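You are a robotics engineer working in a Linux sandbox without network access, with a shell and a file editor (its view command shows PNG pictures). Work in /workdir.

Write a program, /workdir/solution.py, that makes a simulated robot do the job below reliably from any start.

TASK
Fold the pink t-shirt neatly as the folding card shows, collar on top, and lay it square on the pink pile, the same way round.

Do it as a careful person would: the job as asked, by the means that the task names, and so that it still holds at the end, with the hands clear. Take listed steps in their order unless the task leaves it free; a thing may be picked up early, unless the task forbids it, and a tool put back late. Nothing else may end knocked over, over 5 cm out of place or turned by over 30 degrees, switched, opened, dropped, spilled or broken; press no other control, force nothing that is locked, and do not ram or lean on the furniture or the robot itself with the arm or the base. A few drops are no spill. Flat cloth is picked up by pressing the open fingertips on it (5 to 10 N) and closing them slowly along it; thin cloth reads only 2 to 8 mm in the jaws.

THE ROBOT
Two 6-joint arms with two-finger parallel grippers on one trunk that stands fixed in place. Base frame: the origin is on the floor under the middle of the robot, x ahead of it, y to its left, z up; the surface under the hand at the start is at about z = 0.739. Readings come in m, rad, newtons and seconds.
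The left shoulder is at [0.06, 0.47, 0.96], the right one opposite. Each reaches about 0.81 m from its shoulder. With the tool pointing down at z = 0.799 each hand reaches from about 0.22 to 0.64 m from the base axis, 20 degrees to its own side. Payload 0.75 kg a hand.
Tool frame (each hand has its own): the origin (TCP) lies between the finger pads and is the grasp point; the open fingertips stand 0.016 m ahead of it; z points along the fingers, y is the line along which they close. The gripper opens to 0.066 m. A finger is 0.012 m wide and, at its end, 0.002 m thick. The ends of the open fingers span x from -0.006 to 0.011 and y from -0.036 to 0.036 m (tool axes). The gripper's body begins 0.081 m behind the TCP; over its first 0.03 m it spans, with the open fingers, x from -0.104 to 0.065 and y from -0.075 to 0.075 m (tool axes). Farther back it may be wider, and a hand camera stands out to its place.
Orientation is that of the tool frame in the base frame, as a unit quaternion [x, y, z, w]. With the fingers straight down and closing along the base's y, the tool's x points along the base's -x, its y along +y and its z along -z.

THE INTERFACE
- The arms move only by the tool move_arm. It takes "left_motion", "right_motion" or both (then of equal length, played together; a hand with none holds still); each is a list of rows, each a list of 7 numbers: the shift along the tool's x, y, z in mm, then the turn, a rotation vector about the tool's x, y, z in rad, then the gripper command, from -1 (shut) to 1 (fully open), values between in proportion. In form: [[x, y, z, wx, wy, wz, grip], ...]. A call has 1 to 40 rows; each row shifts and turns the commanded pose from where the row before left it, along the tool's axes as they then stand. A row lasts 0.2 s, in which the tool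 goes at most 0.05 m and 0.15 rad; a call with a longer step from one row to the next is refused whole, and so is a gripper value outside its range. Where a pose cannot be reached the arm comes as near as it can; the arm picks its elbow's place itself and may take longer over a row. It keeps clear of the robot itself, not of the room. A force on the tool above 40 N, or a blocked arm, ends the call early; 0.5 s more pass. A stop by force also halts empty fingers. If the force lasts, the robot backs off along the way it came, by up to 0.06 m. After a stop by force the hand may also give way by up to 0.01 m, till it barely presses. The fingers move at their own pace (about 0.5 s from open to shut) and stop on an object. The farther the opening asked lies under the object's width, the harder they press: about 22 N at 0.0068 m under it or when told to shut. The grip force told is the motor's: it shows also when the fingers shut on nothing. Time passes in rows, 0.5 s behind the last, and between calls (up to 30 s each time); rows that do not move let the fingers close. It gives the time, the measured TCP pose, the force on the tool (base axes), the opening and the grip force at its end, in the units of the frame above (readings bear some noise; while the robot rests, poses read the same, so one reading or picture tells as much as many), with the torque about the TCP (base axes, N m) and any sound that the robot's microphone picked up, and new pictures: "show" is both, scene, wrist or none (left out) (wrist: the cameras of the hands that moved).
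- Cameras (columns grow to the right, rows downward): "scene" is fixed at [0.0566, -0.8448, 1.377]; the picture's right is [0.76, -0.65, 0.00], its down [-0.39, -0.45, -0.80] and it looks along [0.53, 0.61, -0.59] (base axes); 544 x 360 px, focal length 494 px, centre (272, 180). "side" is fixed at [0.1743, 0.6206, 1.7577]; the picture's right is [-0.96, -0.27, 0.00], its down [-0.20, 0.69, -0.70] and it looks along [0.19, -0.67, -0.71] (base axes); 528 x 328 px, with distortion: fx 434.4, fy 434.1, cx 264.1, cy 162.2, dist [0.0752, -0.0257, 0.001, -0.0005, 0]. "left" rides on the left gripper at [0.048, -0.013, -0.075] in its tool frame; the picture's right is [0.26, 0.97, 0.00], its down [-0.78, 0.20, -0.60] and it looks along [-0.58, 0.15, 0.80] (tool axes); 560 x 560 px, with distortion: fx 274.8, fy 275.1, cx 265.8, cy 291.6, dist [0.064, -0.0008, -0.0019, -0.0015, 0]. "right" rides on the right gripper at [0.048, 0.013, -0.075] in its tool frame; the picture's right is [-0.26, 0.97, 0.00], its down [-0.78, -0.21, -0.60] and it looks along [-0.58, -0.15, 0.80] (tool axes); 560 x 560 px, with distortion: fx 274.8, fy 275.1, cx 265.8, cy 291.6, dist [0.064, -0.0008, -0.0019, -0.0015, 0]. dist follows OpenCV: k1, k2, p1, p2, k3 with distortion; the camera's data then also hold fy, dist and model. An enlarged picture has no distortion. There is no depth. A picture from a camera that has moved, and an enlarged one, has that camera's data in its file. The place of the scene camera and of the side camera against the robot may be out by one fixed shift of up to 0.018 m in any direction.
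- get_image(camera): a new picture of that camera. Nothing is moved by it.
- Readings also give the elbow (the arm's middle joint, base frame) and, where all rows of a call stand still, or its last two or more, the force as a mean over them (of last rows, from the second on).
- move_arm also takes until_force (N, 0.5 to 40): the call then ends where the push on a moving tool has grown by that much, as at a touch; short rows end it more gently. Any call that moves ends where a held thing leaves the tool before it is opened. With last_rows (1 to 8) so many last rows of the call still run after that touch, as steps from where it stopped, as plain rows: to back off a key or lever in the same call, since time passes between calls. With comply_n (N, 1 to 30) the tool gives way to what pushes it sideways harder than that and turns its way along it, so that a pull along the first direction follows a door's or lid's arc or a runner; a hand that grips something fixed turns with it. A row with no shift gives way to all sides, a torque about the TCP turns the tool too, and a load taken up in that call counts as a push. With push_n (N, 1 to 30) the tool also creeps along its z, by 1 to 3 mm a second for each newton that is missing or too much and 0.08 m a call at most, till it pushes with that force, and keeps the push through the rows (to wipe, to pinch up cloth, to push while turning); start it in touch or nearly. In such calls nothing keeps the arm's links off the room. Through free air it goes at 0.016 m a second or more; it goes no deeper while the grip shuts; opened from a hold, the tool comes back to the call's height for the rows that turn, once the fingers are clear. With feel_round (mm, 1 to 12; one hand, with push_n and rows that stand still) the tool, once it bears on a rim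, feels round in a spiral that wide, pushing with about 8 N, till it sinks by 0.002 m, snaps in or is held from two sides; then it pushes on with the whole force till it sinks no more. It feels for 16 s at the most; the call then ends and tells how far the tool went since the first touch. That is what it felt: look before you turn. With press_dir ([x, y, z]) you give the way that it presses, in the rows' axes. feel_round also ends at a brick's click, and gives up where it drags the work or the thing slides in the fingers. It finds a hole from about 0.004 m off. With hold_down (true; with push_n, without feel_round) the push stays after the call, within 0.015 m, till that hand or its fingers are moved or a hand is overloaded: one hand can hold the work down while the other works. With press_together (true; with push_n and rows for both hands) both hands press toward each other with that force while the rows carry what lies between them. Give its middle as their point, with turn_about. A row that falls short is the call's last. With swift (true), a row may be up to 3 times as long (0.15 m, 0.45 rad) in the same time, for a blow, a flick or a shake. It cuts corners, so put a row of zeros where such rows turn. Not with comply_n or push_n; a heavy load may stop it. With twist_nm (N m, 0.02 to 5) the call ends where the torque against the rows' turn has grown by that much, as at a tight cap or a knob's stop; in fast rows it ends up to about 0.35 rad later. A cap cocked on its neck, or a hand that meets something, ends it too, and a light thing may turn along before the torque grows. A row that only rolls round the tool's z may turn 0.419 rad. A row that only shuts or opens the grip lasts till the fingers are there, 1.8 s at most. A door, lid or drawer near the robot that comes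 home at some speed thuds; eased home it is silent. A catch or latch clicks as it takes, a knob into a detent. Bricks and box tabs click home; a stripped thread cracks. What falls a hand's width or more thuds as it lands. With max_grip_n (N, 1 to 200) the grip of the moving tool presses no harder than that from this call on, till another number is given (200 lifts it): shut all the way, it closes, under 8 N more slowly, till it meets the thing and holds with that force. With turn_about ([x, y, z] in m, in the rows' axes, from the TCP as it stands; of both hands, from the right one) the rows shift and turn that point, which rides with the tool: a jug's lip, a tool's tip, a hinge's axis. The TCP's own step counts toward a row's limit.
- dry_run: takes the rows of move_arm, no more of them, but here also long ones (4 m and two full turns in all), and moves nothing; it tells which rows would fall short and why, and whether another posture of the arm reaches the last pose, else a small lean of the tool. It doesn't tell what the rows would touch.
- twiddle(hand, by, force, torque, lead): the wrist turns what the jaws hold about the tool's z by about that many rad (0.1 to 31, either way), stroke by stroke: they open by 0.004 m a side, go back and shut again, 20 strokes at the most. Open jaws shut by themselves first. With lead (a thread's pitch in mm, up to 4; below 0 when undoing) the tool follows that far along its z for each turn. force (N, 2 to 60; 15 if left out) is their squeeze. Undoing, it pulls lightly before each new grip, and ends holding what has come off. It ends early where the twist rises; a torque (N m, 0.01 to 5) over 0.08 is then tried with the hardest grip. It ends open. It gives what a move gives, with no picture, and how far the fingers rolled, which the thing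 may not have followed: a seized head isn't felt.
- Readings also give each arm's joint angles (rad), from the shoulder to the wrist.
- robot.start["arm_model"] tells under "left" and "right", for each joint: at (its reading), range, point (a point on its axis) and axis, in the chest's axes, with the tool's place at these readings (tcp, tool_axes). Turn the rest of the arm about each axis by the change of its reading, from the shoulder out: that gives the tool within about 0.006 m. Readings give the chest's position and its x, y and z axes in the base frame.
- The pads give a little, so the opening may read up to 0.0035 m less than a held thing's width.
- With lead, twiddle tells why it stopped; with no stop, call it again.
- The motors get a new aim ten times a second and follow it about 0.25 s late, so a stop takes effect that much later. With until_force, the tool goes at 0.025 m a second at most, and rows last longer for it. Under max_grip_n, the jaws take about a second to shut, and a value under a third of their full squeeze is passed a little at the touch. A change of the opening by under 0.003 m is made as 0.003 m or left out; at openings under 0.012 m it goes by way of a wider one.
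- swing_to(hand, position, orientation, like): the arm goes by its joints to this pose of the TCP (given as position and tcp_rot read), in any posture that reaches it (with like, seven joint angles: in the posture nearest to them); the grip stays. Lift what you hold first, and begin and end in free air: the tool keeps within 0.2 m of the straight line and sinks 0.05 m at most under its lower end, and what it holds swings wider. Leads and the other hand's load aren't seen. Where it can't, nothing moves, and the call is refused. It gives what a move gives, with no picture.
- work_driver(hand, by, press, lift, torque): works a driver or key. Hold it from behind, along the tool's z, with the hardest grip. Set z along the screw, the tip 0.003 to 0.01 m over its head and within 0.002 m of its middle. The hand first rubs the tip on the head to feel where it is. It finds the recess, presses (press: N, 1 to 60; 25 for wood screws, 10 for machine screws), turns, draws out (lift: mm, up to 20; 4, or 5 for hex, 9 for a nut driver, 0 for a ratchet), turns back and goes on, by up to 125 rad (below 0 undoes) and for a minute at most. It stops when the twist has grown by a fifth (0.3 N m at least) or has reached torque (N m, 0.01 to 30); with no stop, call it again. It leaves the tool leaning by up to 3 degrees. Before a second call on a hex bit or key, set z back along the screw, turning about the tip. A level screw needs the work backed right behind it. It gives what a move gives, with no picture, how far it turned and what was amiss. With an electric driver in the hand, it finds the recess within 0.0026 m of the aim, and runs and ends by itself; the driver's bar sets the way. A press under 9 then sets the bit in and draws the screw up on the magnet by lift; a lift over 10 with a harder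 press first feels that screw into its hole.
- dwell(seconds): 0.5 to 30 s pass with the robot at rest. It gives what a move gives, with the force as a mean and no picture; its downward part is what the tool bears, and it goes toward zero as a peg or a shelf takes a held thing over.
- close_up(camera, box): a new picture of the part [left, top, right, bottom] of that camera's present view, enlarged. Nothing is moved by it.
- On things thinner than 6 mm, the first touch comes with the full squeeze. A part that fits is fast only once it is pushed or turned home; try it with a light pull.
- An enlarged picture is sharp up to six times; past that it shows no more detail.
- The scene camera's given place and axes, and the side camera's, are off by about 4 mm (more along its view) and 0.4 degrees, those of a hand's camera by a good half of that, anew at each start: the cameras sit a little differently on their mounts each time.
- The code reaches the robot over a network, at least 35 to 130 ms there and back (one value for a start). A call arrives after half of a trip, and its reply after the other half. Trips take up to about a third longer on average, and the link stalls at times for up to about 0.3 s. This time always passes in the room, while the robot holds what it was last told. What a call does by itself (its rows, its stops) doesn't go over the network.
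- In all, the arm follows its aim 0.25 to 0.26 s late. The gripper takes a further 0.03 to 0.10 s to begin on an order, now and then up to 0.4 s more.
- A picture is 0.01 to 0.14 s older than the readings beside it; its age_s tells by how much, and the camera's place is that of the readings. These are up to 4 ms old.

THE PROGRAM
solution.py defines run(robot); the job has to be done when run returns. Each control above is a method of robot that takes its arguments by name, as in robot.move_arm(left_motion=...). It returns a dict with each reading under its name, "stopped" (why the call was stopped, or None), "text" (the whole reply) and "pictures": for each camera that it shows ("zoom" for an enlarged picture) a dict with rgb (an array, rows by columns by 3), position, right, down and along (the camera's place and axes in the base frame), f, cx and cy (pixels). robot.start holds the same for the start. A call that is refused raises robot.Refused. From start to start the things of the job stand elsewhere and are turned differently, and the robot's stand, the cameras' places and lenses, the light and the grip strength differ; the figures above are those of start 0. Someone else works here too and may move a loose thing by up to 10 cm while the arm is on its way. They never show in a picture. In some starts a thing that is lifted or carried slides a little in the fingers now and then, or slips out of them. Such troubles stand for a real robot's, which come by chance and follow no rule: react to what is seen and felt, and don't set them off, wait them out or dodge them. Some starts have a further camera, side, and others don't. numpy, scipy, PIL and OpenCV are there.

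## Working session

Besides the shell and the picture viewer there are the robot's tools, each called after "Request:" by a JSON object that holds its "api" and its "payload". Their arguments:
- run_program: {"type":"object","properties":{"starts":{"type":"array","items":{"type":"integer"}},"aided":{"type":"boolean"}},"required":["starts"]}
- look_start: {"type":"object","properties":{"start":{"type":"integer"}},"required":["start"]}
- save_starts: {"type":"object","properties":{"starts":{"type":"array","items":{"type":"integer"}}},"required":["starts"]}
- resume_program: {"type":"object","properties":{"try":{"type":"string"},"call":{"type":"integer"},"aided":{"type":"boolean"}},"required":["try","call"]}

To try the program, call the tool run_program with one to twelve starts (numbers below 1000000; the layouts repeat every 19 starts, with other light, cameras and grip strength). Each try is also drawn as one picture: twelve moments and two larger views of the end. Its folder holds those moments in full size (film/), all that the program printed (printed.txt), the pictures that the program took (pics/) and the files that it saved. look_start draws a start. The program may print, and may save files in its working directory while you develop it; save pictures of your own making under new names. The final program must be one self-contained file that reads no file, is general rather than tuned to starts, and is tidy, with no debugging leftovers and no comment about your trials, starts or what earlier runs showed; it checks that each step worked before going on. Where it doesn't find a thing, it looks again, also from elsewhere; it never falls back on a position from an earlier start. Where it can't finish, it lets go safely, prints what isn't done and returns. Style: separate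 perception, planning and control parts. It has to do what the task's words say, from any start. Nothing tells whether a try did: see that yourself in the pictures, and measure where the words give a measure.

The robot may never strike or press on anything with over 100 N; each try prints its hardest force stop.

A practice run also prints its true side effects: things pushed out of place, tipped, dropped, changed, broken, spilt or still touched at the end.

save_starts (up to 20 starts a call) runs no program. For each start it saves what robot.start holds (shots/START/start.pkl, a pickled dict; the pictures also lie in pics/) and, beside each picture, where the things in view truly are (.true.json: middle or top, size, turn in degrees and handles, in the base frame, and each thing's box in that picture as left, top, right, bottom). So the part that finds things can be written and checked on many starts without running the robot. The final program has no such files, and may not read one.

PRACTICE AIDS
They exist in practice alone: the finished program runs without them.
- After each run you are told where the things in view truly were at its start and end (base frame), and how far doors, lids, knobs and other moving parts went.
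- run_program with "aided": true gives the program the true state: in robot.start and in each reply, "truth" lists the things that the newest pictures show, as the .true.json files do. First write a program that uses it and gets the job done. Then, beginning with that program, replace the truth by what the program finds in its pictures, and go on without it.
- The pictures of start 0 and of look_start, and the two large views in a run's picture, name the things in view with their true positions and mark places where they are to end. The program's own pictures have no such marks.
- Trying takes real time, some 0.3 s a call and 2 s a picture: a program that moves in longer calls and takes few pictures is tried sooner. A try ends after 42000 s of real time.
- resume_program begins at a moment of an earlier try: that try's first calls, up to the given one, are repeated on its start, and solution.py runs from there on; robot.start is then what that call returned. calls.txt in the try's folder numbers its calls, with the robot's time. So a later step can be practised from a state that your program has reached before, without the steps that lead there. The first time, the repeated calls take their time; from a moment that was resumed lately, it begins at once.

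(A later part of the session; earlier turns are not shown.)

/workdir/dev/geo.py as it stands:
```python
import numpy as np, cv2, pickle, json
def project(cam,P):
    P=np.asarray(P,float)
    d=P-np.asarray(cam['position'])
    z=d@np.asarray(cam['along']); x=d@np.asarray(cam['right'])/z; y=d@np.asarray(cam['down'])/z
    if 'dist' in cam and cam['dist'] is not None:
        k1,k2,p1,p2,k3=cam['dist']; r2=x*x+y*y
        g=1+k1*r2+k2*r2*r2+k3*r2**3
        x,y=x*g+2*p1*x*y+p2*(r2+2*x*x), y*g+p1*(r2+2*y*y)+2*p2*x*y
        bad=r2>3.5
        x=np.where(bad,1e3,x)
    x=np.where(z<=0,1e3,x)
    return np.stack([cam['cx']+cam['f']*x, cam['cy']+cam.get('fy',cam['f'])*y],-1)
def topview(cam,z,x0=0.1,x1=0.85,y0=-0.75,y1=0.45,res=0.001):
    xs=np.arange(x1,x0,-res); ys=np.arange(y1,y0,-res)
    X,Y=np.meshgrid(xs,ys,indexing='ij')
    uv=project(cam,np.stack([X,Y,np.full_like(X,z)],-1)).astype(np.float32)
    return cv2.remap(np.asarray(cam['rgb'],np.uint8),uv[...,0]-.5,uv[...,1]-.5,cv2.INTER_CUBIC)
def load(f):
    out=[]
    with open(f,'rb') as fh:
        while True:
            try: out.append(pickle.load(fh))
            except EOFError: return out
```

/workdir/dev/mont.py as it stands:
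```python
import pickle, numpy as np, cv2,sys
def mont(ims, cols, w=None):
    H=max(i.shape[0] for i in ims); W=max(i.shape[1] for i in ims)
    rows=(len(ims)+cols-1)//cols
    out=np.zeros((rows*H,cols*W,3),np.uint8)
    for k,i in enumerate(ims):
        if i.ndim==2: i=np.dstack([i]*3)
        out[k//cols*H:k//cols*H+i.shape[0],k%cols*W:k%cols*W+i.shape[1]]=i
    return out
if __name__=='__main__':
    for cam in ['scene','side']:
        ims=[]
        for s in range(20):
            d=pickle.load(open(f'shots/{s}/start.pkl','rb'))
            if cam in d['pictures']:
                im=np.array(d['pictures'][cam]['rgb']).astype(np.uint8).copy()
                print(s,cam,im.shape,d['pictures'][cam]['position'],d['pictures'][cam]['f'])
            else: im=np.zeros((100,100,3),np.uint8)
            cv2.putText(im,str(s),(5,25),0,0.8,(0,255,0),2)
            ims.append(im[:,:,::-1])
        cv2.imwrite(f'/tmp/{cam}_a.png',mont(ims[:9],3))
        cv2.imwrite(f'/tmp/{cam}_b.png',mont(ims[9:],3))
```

```bash
cd /workdir && cat dev/e9.py dev/resume.py dev/ptrack.py dev/mm.py; cat dev/queue.txt | tail -5; ls runs | tail -14; ls runs/020_start6; cat runs/020_start6/dev.txt | cut -c1-220
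```

```text
def page(job,bite=0.023,thick=0.022,u=0.006,lean=0.0,twist=0.0,y=-0.05):
    rig,pile,pk=job.rig,job.pile,job.shirt; H=job.hands['right']; watch(job,y)
    P=Pinch((u,FOLD),(0,1),bite,thick,0,lean)
    rig.glide({'right':P.pose(H.model,pk,0.05)},step=0.045); job.pinch({'right':P},{'right':pk}); shots(rig,'K0',H.aim.p,0.07); print(H.aim.R[:,2],H.read_opening)
    path=page_turn(H.aim,P,pk,pile,1.0); n=len(path)
    path=[Pose(p.p,p.R@turn([0,twist*min(1,3*i/n),0])) for i,p in enumerate(path)]
    rig.follow({'right':path[:n-12]}); shots(rig,'Ka',H.aim.p-UP*0.06)
    rig.follow({'right':path[n-12:n-6]}); shots(rig,'Kb',H.aim.p-UP*0.05)
    rig.follow({'right':path[n-6:]}); shots(rig,'Kc',pile.to_base(0,0,0.02),0.12)
    job.release({'right':pile.direction(0,-0.05)+UP*0.016},0.03)
    finish(job)
def rebuild(robot,run,call):
    S=pickle.load(open(f'/workdir/runs/{run}_start{START}/state_{call}.pkl','rb')); robot=Log(robot); robot.start=S['start']
    job=Job(robot); rig=job.rig; rig.calibration.fixed=S['fixed']; robot.last_move=robot.last=S['last']
    for h,H in rig.hands.items():
        H.model.errors[:]=S['errors'][h]; H.update(S['last']); d=S['hands'][h]; vars(H).update(d,command=Pose(*d['command']),aim=Pose(*d['aim']))
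    for k,(t,v) in S['job'].items(): setattr(job,k,Frame(*v) if t=='F' else v)
    robot.cams={c:rig.calibration.place(View(c,p)) for c,p in robot.start['pictures'].items() if c not in HANDS}
    return job
def shots(rig,tag,p,size=0.14):
    snap_at(rig,tag,'scene',p,size)
    v=rig.robot.cams.get('L')
    if v is not None:
        c=v.project(np.array(p)); r=size*v.matrix[0,0]/np.linalg.norm(p-v.pose.p)
        snap(rig,tag+'l','left',np.clip([c[0]-1.3*r,c[1]-r,c[0]+1.3*r,c[1]+r],0,560))
def watch(job,y=-0.05):
    job.rig.glide({'left':aimed(np.array([0.33,y,0.88]),-1.3,job.pile.origin+[0,0.1,0])},{'left':FULL_OPENING},step=0.045)
    job.rig.robot.cams['L']=job.rig.look('left')[0]
def finish(job):
    stage('E'); view,=job.look_from({'right':plan_view_pose('right',job.pile)}); find_star(view,job.pile,LAYER); shots(job.rig,'End',job.pile.origin,0.1)
    print(''.join(open('dev.txt').readlines()[-5:]))
def run(robot):
    q=open('/workdir/dev/queue.txt').read().strip().split('\n'); n=int(os.getcwd().split('/')[-1][:3])
    cmd=dict(l.split(' ',1) for l in q)[str(n)]; print(cmd)
    exec(cmd,dict(globals(),R=lambda run,call:rebuild(robot,run,call)))
import sys,glob,numpy as np; sys.path.insert(0,'/workdir/dev')
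from geo import load
for run in sorted(glob.glob(f'/workdir/runs/{sys.argv[1]}*')):
    last=None; out=[]
    for i,(n,kw,r) in enumerate(load(run+'/log.pkl')):
        P=sorted([t for t in r.get('truth') or [] if t['name'].startswith('folded')],key=lambda t:t['centre'][2])
        if len(P)==2:
            k=(round(P[1]['centre'][0]*1000),round(P[1]['centre'][1]*1000),round(P[1]['yaw']))
            if k!=last: out.append((i,k)); last=k
    print(run.split('/')[-1],out)
import sys,cv2,glob,re,numpy as np,os
sys.path.insert(0,'/workdir/dev')
from mont import mont
# usage: mm.py runprefix cols size tag...   (a tag with * takes the newest match)
runs=sorted([r for p in sys.argv[1].split(',') for r in glob.glob(f'/workdir/runs/{p}'+('' if 'start' in p else '*'))],key=lambda r:(r.split('/')[-1][:3],int(re.findall(r'start(\d+)',r)[0]))); cols=int(sys.argv[2]); S=int(sys.argv[3])
ims=[]
for run in runs:
    for n in sys.argv[4:]:
        f=sorted(glob.glob(f'{run}/s_{n}.png'),key=os.path.getmtime)
        im=cv2.imread(f[-1]) if f else np.zeros((S//2,S,3),np.uint8)
        k=S/max(im.shape[:2])
        im=cv2.resize(im,None,fx=k,fy=k,interpolation=cv2.INTER_AREA if k<1 else cv2.INTER_CUBIC)
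        cv2.putText(im,re.findall(r'start(\d+)',run)[0]+' '+(f[-1].split('/s_')[1][:-4] if f else ''),(3,13),0,0.45,(0,200,0),1); ims.append(im)
cv2.imwrite('/tmp/m.png',mont(ims,cols))
18 page(R('015',7),thick=0.006)
19 page(R('015',7),thick=0.008,lean=-0.5,twist=0.25)
018_start15
019_start15
020_start0
020_start1
020_start10
020_start11
020_start12
020_start14
020_start15
020_start2
020_start5
020_start6
020_start8
020_start9
calls.txt
dev.txt
film
film.png
log.pkl
pics
printed.txt
s_E1.png
s_E1s.png
s_El.png
s_H1.png
s_Hrel.png
s_Hx1.png
s_L1.png
s_Lrel.png
s_Lx1.png
s_P1.png
s_Prel.png
s_R1.png
s_Rrel.png
s_Rx1.png
solution.py
state_112.pkl
state_128.pkl
state_33.pkl
state_53.pkl
state_61.pkl
state_81.pkl
state_90.pkl
views.pkl
[1] move 1s t=2.5 | l [ 287  197 1050] e[-3.  -0.9  0.1] F[ 0 -2 -2] o65.9 | r [ 288 -122 1050] e[-1.8  0.9 -0.2] F[2 4 2] o65.9 
[2] get_ 1s t=None left
[3] get_ 1s t=None right
[4] move 1s t=4.8 | l [ 408  237 1020] e[-2.3 -0.3 -0.4] F[-6  2 -2] o65.9 | r [ 408 -163 1019] e[-1.9 -0.2 -1.4] F[-6 -3 -2] o65.9 
[5] get_ 1s t=None left
[6] get_ 0s t=None right
[7] move 2s t=8.2 | l [290 298 949] e[ 0.2  0.2 -0.9] F[ 1 -2  2] o65.9 | r [ 288 -221  952] e[-2.3  1.3  2.1] F[3 4 1] o65.9 
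[8] get_ 1s t=None left
[9] get_ 1s t=None right
[10] move 1s t=10.7 | l [261 179 929] e[ 0.6  1.8 -1.3] F[-3  4  0] o65.9 | r [ 261 -104  929] e[ 1.3 -1.3 -1.3] F[-3 -5  0] o65.9 
[11] get_ 1s t=None left
[12] get_ 1s t=None right
[13] move 2s t=14.2 | l [428 275 920] e[-1.5 -2.2 -0.5] F[-6  0  0] o65.9 | r [ 427 -201  921] e[-3.1  1.1  0.7] F[-5 -1  0] o65.9 
[14] get_ 1s t=None left
[15] get_ 1s t=None right
[16] move 2s t=18.2 | l [391 180 928] e[ 1.1  2.5 -1.8] F[-3  6 -1] o65.9 | r [ 390 -104  929] e[ 0.4 -1.8 -0.9] F[-3 -6 -1] o65.9 
[17] get_ 0s t=None left
[18] get_ 1s t=None right
calib (207,40,6.6) 0.7450895414000449 ([[1, -148], [1, 153], [306, 234], [307, -227], [386, 3]], 7)
[19] move 2s t=21.9 | r [ 359 -400 1082] e[-1.3 -0.  -2.8] F[-5  0 -3] o65.9 
[20] get_ 1s t=None right
[21] move 1s t=23.5 | r [ 357 -402 1083] e[-2.5 -2.  -1.7] F[5 1 3] o65.9 
[22] get_ 0s t=None right
[23] move 1s t=25.7 | r [ 409 -464 1018] e[-2.7  1.4 -4.1] F[-8  0 -2] o65.9 
[24] get_ 1s t=None right
pile True ('(381,-459,-9.7)', np.float64(0.042), np.float64(0.52))
== R
slide (207,40,6.6) (215,92,0.6)
[25] move 2s t=29.5 | l [497 234 804] e[ 0.6  0.2 -0.7] F[-7  4  0] o0.0 | r [287 128 801] e[ 1.6 -1.4 -3.7] F[ -5 -13   0] o0.0 
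[26] move 10s t=30.9 | l [497 235 747] e[ 0.2  0.4 -0.9] F[ 1 -1  3] o0.0 | r [289 129 747] e[ 3.6 -0.4 -1.1] F[ -3 -10   4] o0.0 
[27] move 18s t=31.6 | l [497 235 746] e[0.2 0.4 0.6] F[-1  0  5] o0.0 | r [289 129 747] e[ 3.7 -0.2  1.6] F[ -4 -13   6] o0.0 
[28] move 20s t=32.4 | l [497 234 746] e[0.5 0.2 1.4] F[-3  1  8] o0.0 
[29] move 28s t=33.6 | l [523 251 746] e[-0.  -4.   1.6] F[-8  3  4] o0.0 | r [305 173 747] e[3.  0.2 2.2] F[ -4 -10   7] o0.0 
[30] move 16s t=34.8 | l [519 254 800] e[-3.7 -1.1 -5.2] F[ 0  0 -4] o0.0 | r [304 169 790] e[  2.   -3.3 -15.5] F[ 2  4 -2] o0.0 
[31] move 3s t=38.8 | l [ 414  203 1012] e[-0.4  2.9 -2.9] F[ 0  0 -4] o65.5 | r [ 415 -121 1013] e[ 0.8 -1.1 -2.5] F[ 0  1 -3] o65.9 
[32] get_ 1s t=None left
[33] get_ 1s t=None right
R1 n 33 (215,92,0.6) (210,91,-0.2) 0.96 [7. 3.] ([[1, -145], [2, 153], [305, 235], [308, -226], [386, 5]], 6) -148:149 -147:145 -148:147 -229:228 -128:123 u3:382 u2:383 u3:382
[34] move 3s t=44.4 | l [239 -50 785] e[ 4.1  3.5 -5.7] F[-5 12  1] o65.5 | r [ 494 -133  790] e[-1.3  1.3 -1.5] F[-9 -6  2] o65.9 
[35] get_ 1s t=None right
[36] get_ 1s t=None left
[37] move 1s t=45.5 | l [238 -48 764] e[ 4.2  2.8 -6.2] F[ 1 -2  2] o28.6 | r [ 492 -135  767] e[-2.8 -0.1 -3.5] F[-2 -2  1] o25.1 
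[38] move 0s t=46.3 | l [235 -49 762] e[ 1.   1.6 -7.6] F[-4 10  1] o28.6 
[39] move 9s t=47.5 | l [236 -49 746] e[2.  1.3 0.6] F[ 0  0 10] o28.1 | r [ 493 -134  745] e[-1.4  1.1 -0.6] F[1 2 2] o25.1 
[40] move 15s t=48.2 | r [ 494 -133  745] e[-0.6  1.6  2.4] F[1 0 6] o25.2 
[41] move 14s t=49.0 | r [ 494 -133  745] e[-0.6  1.6  3.6] F[1 0 7] o25.3 
[42] move 38s t=51.1 | l [236 -42 747] e[ 2.  -3.1  2. ] F[  3 -12   4] o1.7 | r [ 503 -125  746] e[3.  1.8 5.3] F[-8 -6  7] o2.4 
took {'right': ([-0.0, 0.0], 0.0024), 'left': ([-1.0, 3.0], 0.0017)}
[43] move 24s t=52.6 | l [235 -14 774] e[ 0.8  4.7 -9.6] F[  4 -11  -3] o1.7 | r [500 -73 827] e[-1.8  0.8 -2. ] F[-11  -8  -1] o2.4 
[44] move 37s t=54.4 | l [ 255 -136  777] e[ 6.9  3.8 -6.4] F[-1  5  1] o1.5 | r [ 510 -192  821] e[-3.5  4.6 -7.5] F[ 9  7 -2] o2.2 
[45] move 38s t=55.5 | l [257 -99 780] e[  6.1   2.5 -10.5] F[  6 -11  -4] o1.5 | r [ 515 -108  844] e[-2.8 -0.4 -1.8] F[-10  -9  -1] o2.2 
[46] get_ 2s t=None right
[47] move 58s t=58.0 | l [241 -55 755] e[  2.2   4.7 -10. ] F[ 4 -7 -3] o1.5 | r [504  32 770] e[3.3 2.3 4.3] F[2 2 3] o2.4 
[48] clos 1s t=None scene
release (211,-13,3.9) ([[8, -44], [4, 151], [312, 233], [315, 28], [386, 2]], 36)
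[49] move 15s t=59.0 | l [240 -52 763] e[ 1.5  3.6 -9.8] F[ 2 -6 -5] o17.6 | r [503  34 771] e[ 1.9  0.1 -2.5] F[-1 -1 -2] o17.9 
[50] move 18s t=60.7 | l [239 -37 839] e[ 1.5  4.2 -8.1] F[-2  1 -4] o17.6 | r [502  47 838] e[ 1.7 -1.2 -9.7] F[10 10 -3] o17.9 
[51] move 2s t=64.7 | l [ 405  201 1011] e[ 0.3  1.3 -3.7] F[ 0 -1 -4] o65.7 | r [ 404 -119 1010] e[-1.2  1.1 -4.7] F[7 6 2] o65.9 
[52] get_ 1s t=None left
[53] get_ 1s t=None right
Rx1 n 53 (211,-13,3.9) (213,-12,4.1) 0.88 [12.  5.] ([[4, -46], [2, 150], [310, 232], [297, 53], [384, 0]], 21) -95:148 -89:148 -84:148 -83:235 -81:123 u2:380 u2:380 u3:380
== L
slide (213,-12,4.1) (226,-97,0.0)
[54] move 3s t=69.0 | l [300 -64 798] e[ 0.7  2.5 -6.7] F[-4  9  0] o0.0 | r [523 -50 798] e[-3.4  0.5 -7.1] F[-7 -5  2] o0.0 
[55] move 12s t=70.5 | l [302 -67 748] e[ 2.9 -1.  -0.8] F[-1  2  5] o0.0 | r [524 -49 749] e[-2.5  1.4 -0.5] F[-10  -9   6] o0.0 
[56] move 12s t=71.3 | l [302 -67 748] e[ 3.  -1.2  0.7] F[-4  5  6] o0.0 
[57] move 30s t=73.2 | l [ 316 -157  750] e[7.9 0.1 2.3] F[-5 13  8] o0.0 | r [ 533 -151  748] e[-2.8  6.  -1.2] F[10  8  1] o0.0 
[58] move 17s t=74.4 | l [ 312 -155  797] e[  4.6   2.1 -10.2] F[  6 -13  -3] o0.0 | r [ 532 -156  799] e[ -4.    1.  -10.1] F[-1  0 -4] o0.0 
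[59] move 2s t=78.2 | l [ 426  141 1009] e[ 0.3  0.8 -5.7] F[ 0  0 -3] o65.9 | r [ 423 -180 1010] e[-2.1 -0.2 -4.7] F[-1  0 -4] o65.9 
[60] get_ 1s t=None left
[61] get_ 1s t=None right
L1 n 61 (226,-97,0.0) (228,-100,2.0) 0.83 [12.  8.] ([[6, -45], [3, 151], [312, 231], [296, 51], [381, -3]], 21) -96:150 -92:150 -83:149 -85:233 -84:118 u4:378 u5:376 u4:377
[62] move 3s t=83.6 | l [507 136 789] e[ 1.1  2.1 -2.6] F[-10   6   1] o65.9 | r [250  46 788] e[ 1.7  0.8 -2.9] F[-3 -8  1] o65.9 
[63] get_ 1s t=None left
[64] get_ 0s t=None right
[65] move 1s t=84.8 | l [510 135 768] e[ 0.5  0.6 -2.2] F[-9  6  1] o24.6 | r [254  44 768] e[ 3.6 -1.2 -2.1] F[1 1 2] o29.3 
[66] move 0s t=85.5 | r [250  46 767] e[-0.5  0.6 -2.5] F[ -5 -11   1] o29.3 
[67] move 5s t=86.7 | l [511 133 746] e[ 1.9 -0.9  0.2] F[ 1 -2  4] o24.6 | r [251  45 745] e[ 1.   0.4 -0.7] F[0 2 4] o29.3 
[68] move 11s t=87.4 | l [511 133 746] e[ 1.7 -1.1  2.4] F[-5  2  6] o24.6 | r [251  45 745] e[1.1 0.5 1.2] F[-1 -2  6] o29.4 
[69] move 11s t=88.2 | l [511 133 746] e[ 1.8 -1.2  3.4] F[-4  3  7] o24.6 | r [251  45 745] e[1.1 0.5 2.1] F[-2 -3  8] o29.5 
[70] move 49s t=90.9 | l [520 126 746] e[5.2 0.4 5.2] F[-7  5  7] o2.2 | r [251  38 746] e[-0.2  4.5  3.6] F[ 4 11  3] o2.0 
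took {'left': ([4.0, -0.0], 0.0022), 'right': ([2.0, -1.0], 0.002)}
[71] move 23s t=92.2 | l [515  73 826] e[-0.6  0.7 -3.2] F[-10   9   1] o2.2 | r [252  11 776] e[-0.  -1.9 -6.6] F[ 4 10 -3] o2.0 
[72] move 31s t=94.0 | l [533 198 820] e[-0.5  1.  -9.3] F[11 -7 -1] o2.2 | r [270 137 780] e[ 2.9 -2.6 -3.3] F[ -4 -12   0] o2.0 
[73] move 19s t=95.3 | l [537 108 846] e[-0.3  0.5 -0.5] F[-10   8   0] o2.2 | r [271 102 784] e[ 1.1  0.1 -6.4] F[ 5 13 -2] o2.0 
[74] get_ 1s t=None left
[75] move 34s t=97.8 | l [523 -16 768] e[5.4 2.6 2.5] F[-1  0  3] o2.2 | r [252  59 758] e[-0.7 -1.8 -7.4] F[ 4  6 -3] o2.0 
[76] clos 1s t=None scene
release (226,13,-1.7) ([[5, -52], [11, 58], [316, -19], [294, 47], [383, 7]], 33)
[77] move 17s t=99.4 | l [521 -20 769] e[ 3.2  3.7 -3.6] F[ 2  0 -1] o18.1 | r [251  54 767] e[-1.4 -1.6 -6.4] F[ 3  6 -5] o17.6 
[78] move 14s t=100.9 | l [519 -33 836] e[  1.9   4.5 -11.9] F[ 2 -2 -3] o18.1 | r [250  40 841] e[-1.7 -1.5 -6.1] F[-1 -1 -4] o17.6 
[79] move 2s t=104.8 | l [ 426  167 1012] e[ 0.5  0.6 -3.5] F[ 6 -4  2] o65.9 | r [ 423 -154 1009] e[-2.5 -0.9 -5.9] F[-2  0 -4] o65.7 
[80] get_ 1s t=None left
[81] get_ 0s t=None right
Lx1 n 81 (226,13,-1.7) (223,8,-0.4) 0.65 [10.  2.] ([[6, -48], [7, 38], [306, -34], [297, 47], [386, 3]], 23) -95:88 -93:88 -85:85 -82:83 -80:82 u4:382 u3:382 u1:382
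== H
slide (223,8,-0.4) (290,0,0.0)
[82] move 2s t=108.8 | l [302  10 802] e[ 2.3  3.2 -2.9] F[-4  9  1] o0.0 | r [573   3 801] e[-0.6 -2.7 -4.6] F[2 1 3] o0.0 
[83] move 5s t=110.2 | l [302  11 748] e[ 1.5  3.2 -2.4] F[ 1 -1  3] o0.0 | r [574   5 749] e[ 0.4 -0.4 -0.6] F[-9 -9  7] o0.0 
[84] move 8s t=111.0 | l [302  10 747] e[ 1.9  3.  -1. ] F[1 0 4] o0.0 
[85] move 8s t=111.7 | l [302  10 747] e[1.8 3.  0.3] F[-2  5  8] o0.0 
[86] move 18s t=113.3 | l [366   0 747] e[-0.8 -0.4  0.3] F[-7  9  5] o0.0 | r [634   7 752] e[-6.   7.3  1.7] F[2 1 4] o0.0 
[87] move 12s t=114.4 | l [367   4 797] e[ 0.3  3.9 -9.7] F[ 0  1 -4] o0.0 | r [636   1 796] e[ -3.6   0.8 -14.3] F[-1  1 -5] o0.0 
[88] move 2s t=118.4 | l [ 458  160 1009] e[-1.7  0.3 -5.7] F[ 0  0 -3] o65.9 | r [ 458 -161 1010] e[-1.7 -0.8 -5.5] F[7 6 1] o65.9 
[89] get_ 1s t=None left
[90] get_ 0s t=None right
H1 n 90 (290,0,0.0) (289,-11,3.9) 0.63 [6. 5.] ([[4, -43], [7, 42], [301, -38], [297, 46], [385, 0]], 22) -90:91 -90:91 -85:87 -83:82 -81:80 u3:380 u3:380 u1:381
[91] move 2s t=122.6 | l [361 125 903] e[ 1.1  2.4 -1.7] F[ 1 -1  2] o65.9 | r [ 377 -135  903] e[-0.  -1.4 -2.1] F[1 0 2] o65.9 
[92] move 1s t=125.2 | l [312 102 844] e[ 0.6  2.6 -0.7] F[1 0 2] o65.9 | r [ 325 -117  843] e[-0.6 -0.  -1.7] F[1 0 2] o65.9 
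[93] move 1s t=126.3 | l [293  57 791] e[ 2.7  4.  -1.5] F[-2  6  1] o65.9 | r [298 -73 789] e[-1.   1.7 -3.2] F[1 1 2] o65.9 
[94] get_ 0s t=None left
[95] get_ 1s t=None right
[96] move 1s t=127.5 | l [294  63 770] e[ 1.9  3.7 -2. ] F[-1  0  3] o31.2 | r [299 -78 769] e[-1.5  1.7 -2.2] F[0 2 3] o31.4 
[97] move 0s t=128.2 | l [294  60 769] e[ 2.5  1.  -2.1] F[-2  6  2] o31.2 
[98] move 10s t=129.4 | l [295  58 749] e[ 3.5 -1.5  1.4] F[0 1 5] o31.4 | r [299 -79 748] e[-0.8  1.1  0.3] F[1 0 4] o31.4 
[99] move 13s t=130.1 | l [295  58 749] e[ 3.6 -1.5  2.6] F[-2  5 10] o31.4 | r [300 -79 748] e[-0.6  1.1  1.9] F[-1 -1  8] o31.5 
[100] move 34s t=132.3 | l [305  51 749] e[ 1.6 -4.9  4.9] F[-5  6  9] o3.4 | r [311 -70 748] e[-0.8  5.4  4.6] F[-3 -4  9] o3.2 
took {'left': ([2.0, 6.0], 0.0034), 'right': ([1.0, -6.0], 0.0032)}
[101] move 28s t=134.5 | l [325  52 910] e[ 0.3  1.8 -5.4] F[-1  0 -4] o3.4 | r [330 -69 910] e[-2.5 -1.7 -5. ] F[ 0  0 -4] o3.2 
[102] move 20s t=136.1 | l [435  58 894] e[ 0.2  0.9 -1.5] F[-7  7  0] o3.4 | r [439 -60 892] e[-3.7 -1.  -3.1] F[-8 -8  0] o3.2 
[103] get_ 1s t=None left
[104] get_ 1s t=None right
[105] move 40s t=138.7 | l [590  72 762] e[ 0.1 -0.3  0.7] F[-12   7   4] o3.4 | r [592 -46 758] e[-5.5  4.  -2.8] F[-10  -6   5] o3.2 
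[106] clos 1s t=None scene
release (222,-11,3.4) ([[379, -50], [387, 44], [319, -38], [315, 47], [396, -3]], 34)
[107] move 25s t=140.2 | l [600  71 766] e[ 0.5 -1.6 -3.6] F[12 -7  0] o25.3 | r [599 -43 762] e[-7.8  6.4 -7.1] F[ 6  6 -1] o25.2 
[108] move 18s t=141.8 | l [628  73 839] e[-0.1 -1.4 -5.9] F[13 -7 -2] o25.3 | r [633 -46 839] e[-2.3  1.8 -6.5] F[12  9 -3] o25.2 
[109] move 2s t=145.2 | l [421 159 951] e[ 0.5 -0.6 -3.7] F[ 9 -7  0] o25.3 | r [ 418 -163  948] e[-1.7 -2.9 -7.4] F[9 6 1] o25.2 
[110] move 3s t=149.8 | l [ 459  167 1012] e[-1.2  0.5 -2.8] F[-4  2 -4] o65.9 | r [ 456 -154 1012] e[-3.8 -0.8 -3. ] F[-4 -2 -2] o64.3 
[111] get_ 1s t=None left
[112] get_ 1s t=None right
Hx1 n 112 (522,7,3.4) (537,10,-3.1) 0.62 [2. 9.] ([[381, -34], [385, 48], [306, -39], [296, 47], [381, 2]], 34) -85:83 -84:84 -83:83 u200:378 u197:378 u199:384
== P
[113] move 2s t=153.7 | l [ 330  202 1014] e[-0.4  2.1 -1.1] F[ 5 -4  2] o65.9 
[114] move 2s t=157.5 | r [ 414 -466 1015] e[-1.5 -1.5 -6.7] F[-7  1 -2] o64.3 
[115] get_ 0s t=None right
pile True ('(381,-459,-9.6)', np.float64(0.042), np.float64(0.528))
[116] move 2s t=160.7 | r [495   9 941] e[-2.1 -3.6 -4.3] F[-5 -7  0] o64.3 
slide (537,10,-3.1) (414,-266,-9.6)
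[117] move 1s t=163.0 | r [518   2 798] e[-3.2  0.7 -7.3] F[0 2 2] o64.3 
[118] move 12s t=164.4 | r [520   4 756] e[-1.3  2.9  2.8] F[-10  -9   6] o64.3 
[119] move 37s t=166.0 | r [490 -61 755] e[-0.8  6.5  2.3] F[4 5 1] o64.3 
[120] move 16s t=166.8 | r [489 -61 753] e[-1.2  6.4  4.1] F[-9 -7  6] o64.3 
[121] move 34s t=168.5 | r [ 458 -127  753] e[-1.6  8.7  3.5] F[3 4 5] o64.1 
[122] move 14s t=169.2 | r [ 457 -128  752] e[-1.8  7.6  4.2] F[5 6 7] o64.1 
[123] move 30s t=170.8 | r [ 427 -196  752] e[-1.1  8.6  4.5] F[5 4 4] o64.1 
[124] move 16s t=171.5 | r [ 427 -196  752] e[-1.   8.3  5.8] F[2 2 8] o64.1 
[125] move 33s t=173.1 | r [ 401 -262  752] e[ 3.5 10.8  5.3] F[4 5 6] o64.1 
[126] move 18s t=174.2 | r [ 394 -271  802] e[-3.   2.4 -4.3] F[-2 -1 -3] o64.3 
[127] move 1s t=176.0 | r [ 446 -273  976] e[-2.  -1.6 -4.3] F[-9 -4 -2] o64.3 
[128] get_ 1s t=None right
P1 n 128 (414,-266,-9.6) (413,-259,-8.9) 0.61 [11.  4.] ([[385, -34], [387, 49], [309, -39], [299, 48], [384, 3]], 34) -245:92 -270:93 -270:89 u199:380 u196:384 u200:385
[129] move 1s t=177.8 | r [ 414 -467 1015] e[-1.7 -1.7 -7.5] F[8 0 1] o64.3 
[130] get_ 0s t=None right
pile True ('(381,-459,-9.5)', np.float64(0.042), np.float64(0.529))
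[131] move 1s t=180.4 | r [ 428 -182  796] e[-3.5  2.4 -4.1] F[-6 -6  1] o64.3 
[132] move 2s t=181.3 | r [ 428 -182  771] e[-2.9  2.5 -3.3] F[0 2 2] o36.3 
[133] move 8s t=182.1 | r [ 430 -184  769] e[-1.3  1.1 -5. ] F[-1 -1  1] o36.3 
[134] move 13s t=183.2 | r [ 430 -184  749] e[-0.6  0.8 -1. ] F[-1  0  6] o36.0 
[135] move 42s t=185.8 | r [ 430 -192  751] e[1.2 7.6 5.6] F[6 6 6] o6.2 
[136] move 84s t=191.0 | r [ 373 -533  796] e[-1.2  8.7 -7. ] F[-4  4  3] o5.7 
[137] clos 1s t=None scene
release (413,-259,-8.9) ([[91, -162], [68, -253], [16, -161], [-1, -237], [84, -202]], 91)
[138] move 12s t=192.1 | r [ 370 -547  801] e[-1.2  7.9 -9.5] F[ 0  1 -4] o29.8 
[139] move 6s t=193.7 | r [ 364 -589  872] e[ -1.5   5.1 -10.5] F[ 2 -2 -4] o29.8 
[140] move 2s t=197.2 | l [331 -36 872] e[ 1.1  2.8 -2.9] F[-4  5  2] o65.9 
[141] get_ 1s t=None left
[142] clos 1s t=None left
== E
[143] move 2s t=199.9 | r [ 413 -466 1014] e[-2.4 -1.2 -8.4] F[-7  1 -3] o65.7 
[144] get_ 1s t=None right
[145] clos 0s t=None scene
E1 star [-2.  3.] 0.1 [13. 22.]
E1 true [[-95, -78], [72, -87], [82, 82], [-88, 89]] ([[93, 37], [70, -55], [18, 38], [2, -39], [88, -3]], 40)
[146] move 1s t=201.1 | l [330 -36 937] e[-0.1  3.6 -8.3] F[ 0  1 -4] o65.9 | r [ 414 -467 1014] e[-1.9 -1.7 -7.9] F[-7  0 -3] o65.7 
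[147] move 2s t=204.4 | l [ 330  201 1014] e[-0.1  0.6 -1.1] F[-1  1 -3] o65.9 | r [ 328 -202 1013] e[-2.4 -2.2 -1.8] F[-4 -5 -3] o65.7 
```

```bash
cd /workdir && cat > dev/ctrack.py <<'EOF'
import sys,glob,numpy as np; sys.path.insert(0,'/workdir/dev')
from geo import load
for run in sorted(glob.glob(f'/workdir/runs/{sys.argv[1]}*')):
    last={}; out={}
    for i,(n,kw,r) in enumerate(load(run+'/log.pkl')):
        for t in r.get('truth') or []:
            if 't-shirt' in t['name']: continue
            k=(round(t['centre'][0]*1000),round(t['centre'][1]*1000),round(t.get('yaw',0)))
            if k!=last.get(t['name']): out.setdefault(t['name'],[]).append((i,k)); last[t['name']]=k
    print(run.split('/')[-1],out)
EOF
python3 dev/ctrack.py 020; sed -n '/== P/,$p' runs/020_start11/dev.txt | cut -c1-200;  sed -n '/== P/,$p' runs/020_start1/dev.txt | cut -c1-200
```

```text
020_start0 {'folding card': [(4, (712, -442, -99))]}
020_start1 {'folding card': [(13, (776, -366, -89))]}
020_start10 {'folding card': [(4, (698, -460, -88))]}
020_start11 {'folding card': [(4, (649, -389, -86)), (96, (655, -389, -87)), (98, (657, -389, -88)), (99, (664, -391, -90))]}
020_start12 {'folding card': [(4, (751, -365, -88))]}
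020_start14 {'folding card': [(4, (660, -445, -95))]}
020_start15 {'folding card': [(23, (776, -556, -92))], 'label feeder': [(32, (412, 646, -90))]}
020_start2 {'folding card': [(13, (678, -627, -96))], 'label feeder': [(37, (480, 622, -94))]}
020_start5 {'folding card': [(0, (724, -333, -100))]}
020_start6 {'folding card': [(0, (636, -406, -87)), (107, (637, -407, -87)), (108, (642, -412, -89))]}
020_start8 {'folding card': [(4, (742, -422, -70))]}
020_start9 {'folding card': [(0, (701, -404, -87))]}
== P
[104] move 2s t=139.1 | l [ 330  201 1012] e[ 0.4  0.7 -1.7] F[ 5 -4  1] o65.9 
[105] move 1s t=141.8 | r [ 403 -323 1017] e[ 0.5  2.8 -3.7] F[-7 -3 -3] o63.7 
[106] get_ 0s t=None right
pile True ('(371,-343,30.1)', np.float64(0.042), np.float64(0.548))
[107] move 2s t=145.0 | r [503   4 944] e[2.2 0.2 0.4] F[-1 -1  1] o63.7 
slide (541,5,2.4) (312,-139,16.3)
[108] move 1s t=147.2 | r [523  -2 799] e[-3.3  3.2 -4.4] F[1 1 2] o63.7 
[109] move 15s t=148.5 | r [525   1 755] e[-1.   6.   3.7] F[-9 -8 11] o63.7 
[110] move 33s t=150.3 | r [456 -51 754] e[5.1 3.4 2.2] F[10  8  2] o63.7 
[111] move 17s t=151.1 | r [455 -51 753] e[4.5 2.9 4.6] F[ 0 -1  8] o63.7 
[112] move 28s t=152.6 | r [381 -97 753] e[5.3 5.9 4.4] F[5 6 4] o63.7 
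[113] move 12s t=153.4 | r [380 -97 752] e[5.2 6.  5.3] F[4 3 8] o63.7 
[114] move 31s t=154.9 | r [ 306 -146  753] e[6.2 6.5 5.4] F[5 5 4] o63.7 
[115] move 20s t=156.1 | r [ 300 -150  804] e[ 0.4  2.  -2.9] F[ 0 -1 -3] o63.7 
[116] move 1s t=157.9 | r [ 346 -125  976] e[ 0.3  3.4 -2.1] F[-6 -8 -2] o63.7 
[117] get_ 1s t=None right
P1 n 117 (312,-139,16.3) (317,-137,14.7) 0.69 [10.  0.] ([[386, -28], [382, 38], [321, -40], [308, 49], [393, 0]], 35) -250:90 -270:86 -270:85 u197:388 u194:389 u196:385
[118] move 1s t=159.7 | r [ 403 -324 1017] e[ 1.5  1.6 -3.6] F[7 4 2] o63.7 
[119] get_ 1s t=None right
pile True ('(372,-343,30.2)', np.float64(0.042), np.float64(0.549))
[120] move 1s t=162.1 | r [302 -60 798] e[-1.5  1.6 -0.6] F[-3 -7  1] o63.7 
[121] move 4s t=163.1 | r [303 -59 771] e[-0.3  2.5 -1.2] F[0 0 2] o36.0 
[122] move 16s t=164.2 | r [303 -59 749] e[0.2 2.9 0.4] F[-2 -2  8] o36.0 
[123] move 45s t=166.8 | r [306 -67 749] e[-0.9  9.1  5.7] F[3 8 4] o7.9 
[124] move 99s t=172.2 | r [ 408 -409  797] e[-1.2  7.5 -4.5] F[-6  2  3] o5.8 
[125] clos 1s t=None scene
release (317,-137,14.7) ([[74, -152], [81, -232], [8, -163], [16, -242], [84, -181]], 76)
[126] move 14s t=173.2 | r [ 414 -420  803] e[-1.5  7.3 -5.3] F[-6  3  2] o29.5 
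[127] move 8s t=174.9 | r [ 434 -455  872] e[-2.2  7.6 -9.7] F[ 0  1 -4] o29.5 
[128] move 2s t=178.8 | l [328  78 870] e[-1.7  1.  -3.2] F[-2  0  2] o65.9 
[129] get_ 1s t=None left
[130] clos 1s t=None left
== E
[131] move 2s t=181.6 | r [ 402 -324 1016] e[ 0.1  1.6 -4.2] F[-6 -4 -3] o65.9 
[132] get_ 1s t=None right
[133] clos 0s t=None scene
E1 star [-5. 14.] -1.0 [16. 18.]
E1 true [[-94, 94], [-99, -77], [71, -79], [80, 91]] ([[84, 36], [69, -43], [17, 44], [3, -33], [84, 6]], 35)
[134] move 1s t=182.8 | l [328  79 940] e[-2.2  1.4 -3.3] F[-1  1 -4] o65.9 | r [ 402 -324 1017] e[ 0.   1.5 -3.5] F[-6 -4 -2] o65.9 
[135] move 2s t=186.0 | l [ 330  200 1012] e[ 0.3 -0.4 -1.8] F[-4  3 -2] o65.9 | r [ 332 -200 1009] e[ 1.7 -0.4 -4. ] F[6 4 2] o65.9 
== P
[115] move 2s t=163.6 | l [ 331  203 1012] e[ 0.6  2.6 -1.6] F[ 6 -4  1] o63.7 
[116] move 2s t=167.6 | r [ 541 -386 1018] e[ 0.5 -0.7 -2.6] F[-8  0 -3] o63.7 
[117] get_ 1s t=None right
pile True ('(507,-374,-19.4)', np.float64(0.042), np.float64(0.672))
[118] move 2s t=170.6 | r [496   7 938] e[-0.8  2.  -5.3] F[-3 -3  0] o63.7 
slide (537,7,2.7) (520,-159,-3.4)
[119] move 1s t=172.8 | r [519  -1 799] e[-3.1  2.5 -3.9] F[0 2 2] o63.7 
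[120] move 14s t=174.2 | r [521   2 755] e[-0.7  5.3  3.4] F[-10 -10   5] o63.7 
[121] move 19s t=175.1 | r [523   3 755] e[0.6 6.3 5.5] F[-2 -2  4] o63.7 
[122] move 19s t=175.9 | r [523   3 754] e[0.9 6.5 6.5] F[-8 -7  7] o63.4 
[123] move 36s t=177.5 | r [510 -75 752] e[-3.2 11.   4.8] F[8 9 3] o63.4 
[124] move 15s t=178.3 | r [510 -76 752] e[-3.1 10.2  7.7] F[-9 -5  6] o63.4 
[125] move 31s t=180.0 | r [ 503 -156  751] e[-1.8 12.2  6.9] F[7 7 5] o63.4 
[126] move 23s t=181.2 | r [ 503 -166  797] e[-2.   2.2 -7.2] F[ 0  0 -4] o63.7 
[127] move 1s t=183.2 | r [ 557 -158  975] e[ 1.9  2.8 -3.4] F[14  6  4] o63.7 
[128] get_ 1s t=None right
P1 n 128 (520,-159,-3.4) (509,-158,0.5) 0.82 [9. 7.] ([[385, -41], [386, 24], [299, -53], [296, 50], [379, -15]], 31) - -85:91 -167:86 u257:386 u260:384 u265:391
[129] move 1s t=185.3 | r [ 542 -388 1013] e[ 1.7 -1.8 -7.3] F[10  2  2] o63.7 
[130] get_ 1s t=None right
pile True ('(507,-374,-19.3)', np.float64(0.042), np.float64(0.672))
[131] move 2s t=188.4 | r [513 -77 801] e[-1.7  4.5  3.1] F[ -8 -11   0] o63.7 
[132] move 4s t=189.4 | r [513 -78 773] e[-2.1  3.8  1.3] F[2 0 2] o36.0 
[133] move 10s t=190.2 | r [514 -82 769] e[-0.9 -0.2 -3.5] F[ 6  7 -2] o36.0 
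[134] move 19s t=191.5 | r [515 -82 750] e[0.7 0.2 2. ] F[ -9 -10   6] o36.0 
[135] move 13s t=192.3 | r [516 -81 750] e[1.7 0.8 3.4] F[-10 -11   7] o35.6 
[136] move 48s t=194.9 | r [518 -90 751] e[2.7 6.8 8.7] F[6 9 4] o6.5 
[137] move 82s t=200.4 | r [ 495 -449  801] e[-3.   9.7 -0.2] F[-2  4  4] o5.8 
[138] clos 2s t=None scene
release (509,-158,0.5) ([[86, -191], [61, -275], [0, -180], [-25, -266], [68, -220]], 94)
[139] move 15s t=201.7 | r [ 491 -462  806] e[-2.8  8.7 -2.3] F[-1  1 -2] o30.2 
[140] move 4s t=203.3 | r [ 479 -501  875] e[-1.7  7.3 -5.9] F[ 4 -2 -4] o30.2 
[141] move 2s t=207.7 | l [329  48 871] e[-1.   2.3 -2.2] F[-1  0  2] o63.7 
[142] get_ 1s t=None left
[143] clos 1s t=None left
== E
[144] move 2s t=211.0 | r [ 541 -385 1014] e[ 1.2  0.5 -6.5] F[ 1  0 -3] o65.9 
[145] get_ 1s t=None right
[146] clos 0s t=None scene
E1 star [-14.   9.] 16.2 [22. 16.]
E1 true [[-68, -105], [89, -60], [66, 99], [-115, 60]] ([[82, 61], [87, -27], [-4, 42], [2, -47], [74, 28]], 43)
[147] move 1s t=213.2 | l [329  49 940] e[-1.1  3.4 -3.2] F[ 0  0 -4] o63.7 | r [ 542 -386 1014] e[ 1.7 -0.1 -6.5] F[ 3  0 -2] o65.9 
[148] move 2s t=216.7 | l [ 329  198 1013] e[-1.2 -1.6  0.1] F[-5  5 -2] o63.7 | r [ 330 -200 1014] e[0.1 0.1 0.5] F[5 5 2] o65.9 
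```

```bash
cd /workdir && sed -n '/== H/,/== P/p' runs/020_start11/dev.txt | cut -c1-200; ls runs/020_start11/film runs/020_start11/pics | head -80; python3 - <<'EOF'
import pickle,numpy as np
C=pickle.load(open('/workdir/dev/cards.pkl','rb'))
for k,v in (C.items() if isinstance(C,dict) else enumerate(C)): 
    print(k,v); break
EOF
```

```text
== H
slide (216,5,0.9) (290,0,0.0)
[72] move 3s t=93.1 | l [304   9 800] e[ 3.8  3.  -3.5] F[-3  9  0] o0.0 | r [567   9 798] e[ 0.5 -1.5 -5.8] F[2 1 2] o0.0 
[73] move 9s t=94.5 | l [302  11 745] e[ 2.4  4.8 -3.9] F[ 1 -1  3] o0.0 | r [568  10 749] e[1.5 0.1 1. ] F[-9 -9  8] o0.0 
[74] move 11s t=95.2 | l [302  11 744] e[ 2.5  4.7 -2.2] F[-1  4  4] o0.0 
[75] move 8s t=96.0 | l [302  11 744] e[ 2.5  4.6 -0.7] F[-3  4  6] o0.0 
[76] move 26s t=97.8 | l [374  -1 744] e[-0.3 -0.6 -0.6] F[-7  9  3] o0.0 | r [634   9 752] e[-5.9  9.2  3.2] F[2 2 6] o0.0 
[77] move 14s t=98.9 | l [373   1 795] e[-0.6  1.2 -9.5] F[ 0  0 -4] o0.0 | r [637   3 790] e[ -2.8   3.  -18.2] F[ 1  0 -3] o0.0 
[78] move 3s t=102.9 | l [ 459  159 1010] e[-1.4 -1.3 -3.7] F[-1 -1 -4] o65.9 | r [ 459 -158 1007] e[-1.3  2.3 -6.8] F[7 6 2] o65.9 
[79] get_ 1s t=None left
[80] get_ 0s t=None right
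H1 n 80 (290,0,0.0) (285,-9,3.4) 0.66 [4. 6.] ([[13, -37], [13, 48], [308, -36], [302, 52], [388, 3]], 26) -270:88 -270:89 -83:84 -82:83 -79:80 u5:378 u6:381 u0:381
[81] move 2s t=107.2 | l [360 127 902] e[ 2.3  3.4 -1.1] F[1 0 2] o65.9 | r [ 373 -132  902] e[ 0.4  1.1 -1.6] F[2 0 2] o65.9 
[82] move 1s t=110.1 | l [310 104 842] e[ 1.8  3.3 -1.7] F[1 0 1] o65.9 | r [ 322 -115  842] e[ 0.3  0.6 -1.6] F[2 0 2] o65.9 
[83] move 1s t=111.2 | l [289  57 788] e[ 2.   2.6 -2.8] F[-3  5  2] o65.9 | r [295 -73 789] e[-0.3  0.1 -2. ] F[1 0 2] o65.9 
[84] get_ 0s t=None left
[85] get_ 1s t=None right
[86] move 1s t=112.3 | l [288  61 768] e[-0.8  1.7 -1.7] F[ 0 -1  2] o31.7 | r [301 -77 769] e[-2.3  2.4 -1.1] F[0 0 2] o31.7 
[87] move 4s t=113.1 | r [302 -79 768] e[-1.2  0.8 -1.7] F[-2  0  2] o31.7 
[88] move 11s t=114.3 | l [289  62 746] e[ 0.   2.9 -0. ] F[0 0 6] o31.7 | r [302 -79 747] e[-0.9  0.5  1. ] F[-2 -1  6] o32.0 
[89] move 10s t=115.0 | l [289  62 746] e[0.  2.9 1. ] F[-2  2  6] o31.7 | r [303 -79 747] e[-0.7  0.6  2. ] F[-2 -2  9] o32.0 
[90] move 9s t=115.8 | l [289  62 746] e[0.2 2.9 2. ] F[-2  2  9] o32.0 
[91] move 31s t=117.9 | l [302  53 746] e[ 1.2 -3.3  4.2] F[-5  3  7] o4.0 | r [316 -68 747] e[1.1 6.  4.1] F[-4 -5  8] o2.9 
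took {'left': ([2.0, 5.0], 0.004), 'right': ([8.0, -8.0], 0.0029)}
[92] move 28s t=120.1 | l [322  54 907] e[ 0.5  2.4 -6.7] F[ 0 -1 -3] o3.6 | r [328 -63 907] e[-0.   2.1 -6.9] F[ 1  1 -4] o2.9 
[93] move 21s t=121.7 | l [432  59 890] e[ 0.2  0.6 -3. ] F[-6  6  0] o3.6 | r [437 -58 891] e[-1.5  0.9 -3. ] F[-8 -5 -1] o2.9 
[94] get_ 1s t=None left
[95] get_ 2s t=None right
[96] move 45s t=124.6 | l [597  66 758] e[ 0.4 -4.  -1.3] F[-1  0  3] o3.6 | r [602 -45 759] e[-1.5  7.7 -0.4] F[-2 -1  2] o2.9 
[97] clos 1s t=None scene
release (228,-13,3.3) ([[389, -28], [386, 44], [334, -37], [323, 50], [406, -1]], 35)
[98] move 16s t=125.7 | l [603  68 758] e[-2.6 -2.9 -9.1] F[ 4 -3 -4] o24.8 | r [609 -46 763] e[-3.7  6.3 -4.7] F[-2  0  1] o24.8 
[99] move 17s t=127.3 | l [631  70 828] e[ -3.2  -1.9 -15.7] F[ 1 -1 -4] o24.8 | r [639 -47 831] e[ -1.5   3.4 -12.5] F[ 8  5 -3] o24.8 
[100] move 2s t=130.5 | l [422 163 949] e[ 2.2  2.6 -4.5] F[ 7 -6  2] o24.8 | r [ 419 -159  947] e[-0.6  1.1 -6.8] F[8 5 1] o24.8 
[101] move 3s t=135.1 | l [ 459  162 1009] e[-1.1 -2.1 -4.1] F[-3  1 -3] o65.9 | r [ 459 -153 1010] e[-1.3  3.1 -3.9] F[-2  0 -4] o63.7 
[102] get_ 1s t=None left
[103] get_ 1s t=None right
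Hx1 n 103 (528,4,3.3) (541,5,2.4) 0.78 [2. 4.] ([[383, -24], [379, 39], [317, -36], [305, 51], [389, 3]], 37) -83:86 -84:84 -83:80 u200:382 u198:383 u199:379
== P
runs/020_start11/film:
00_0s.png
01_14s.png
02_34s.png
03_45s.png
04_59s.png
05_75s.png
06_94s.png
07_110s.png
08_125s.png
09_145s.png
10_172s.png
11_186s.png

runs/020_start11/pics:
000_left.json
000_left.png
000_right.json
000_right.png
000_scene.json
000_scene.png
000_side.json
000_side.png
002_left.json
002_left.png
003_right.json
003_right.png
005_left.json
005_left.png
006_right.json
006_right.png
009_left.json
009_left.png
010_right.json
010_right.png
012_left.json
012_left.png
013_right.json
013_right.png
016_left.json
016_left.png
017_right.json
017_right.png
019_left.json
019_left.png
020_right.json
020_right.png
023_right.json
023_right.png
025_right.json
025_right.png
027_right.json
027_right.png
030_right.json
030_right.png
031_left.json
031_left.png
041_right.json
041_right.png
043_zoom.json
043_zoom.png
048_left.json
048_left.png
049_right.json
049_right.png
059_left.json
059_left.png
060_right.json
060_right.png
063_left.json
063_left.png
064_right.json
064_right.png
075_left.json
075_left.png
078_zoom.json
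078_zoom.png
083_left.json
083_left.png
084_right.json
15 {'folded pink t-shirt': {'name': 'folded pink t-shirt', 'centre': [0.409, -0.549, 0.764], 'size': [0.18, 0.199, 0.02], 'yaw': -123.0, 'tilt': 0, 'foot_top_z': [0.754, 0.774]}, 'folding card': {'name': 'folding card', 'centre': [0.776, -0.556, 0.867], 'size': [0.42, 0.193, 0.265], 'yaw': -92.0, 'tilt': 0, 'foot_top_z': [0.734, 0.999]}, 'label feeder': {'name': 'label feeder', 'centre': [0.412, 0.646, 0.771], 'size': [0.12, 0.118, 0.075], 'yaw': -90.0, 'tilt': 0, 'foot_top_z': [0.734, 0.809]}, 'teal mailer right inner wall': {'name': 'teal mailer right inner wall', 'centre': [0.351, 0.787, 0.735], 'handles': [[0.351, 0.763, 0.735]], 'moves': 'turns', 'axis': [-1.0, 0.0, 0.0], 'pivot': [0.35, 0.818, 0.735], 'now': 0.0, 'shut_open': [90.0, 0.0]}}
```

```bash
cd /workdir && python3 dev/mm.py 020_start6,020_start11 2 700 Hrel
```

```text
(no output)
```

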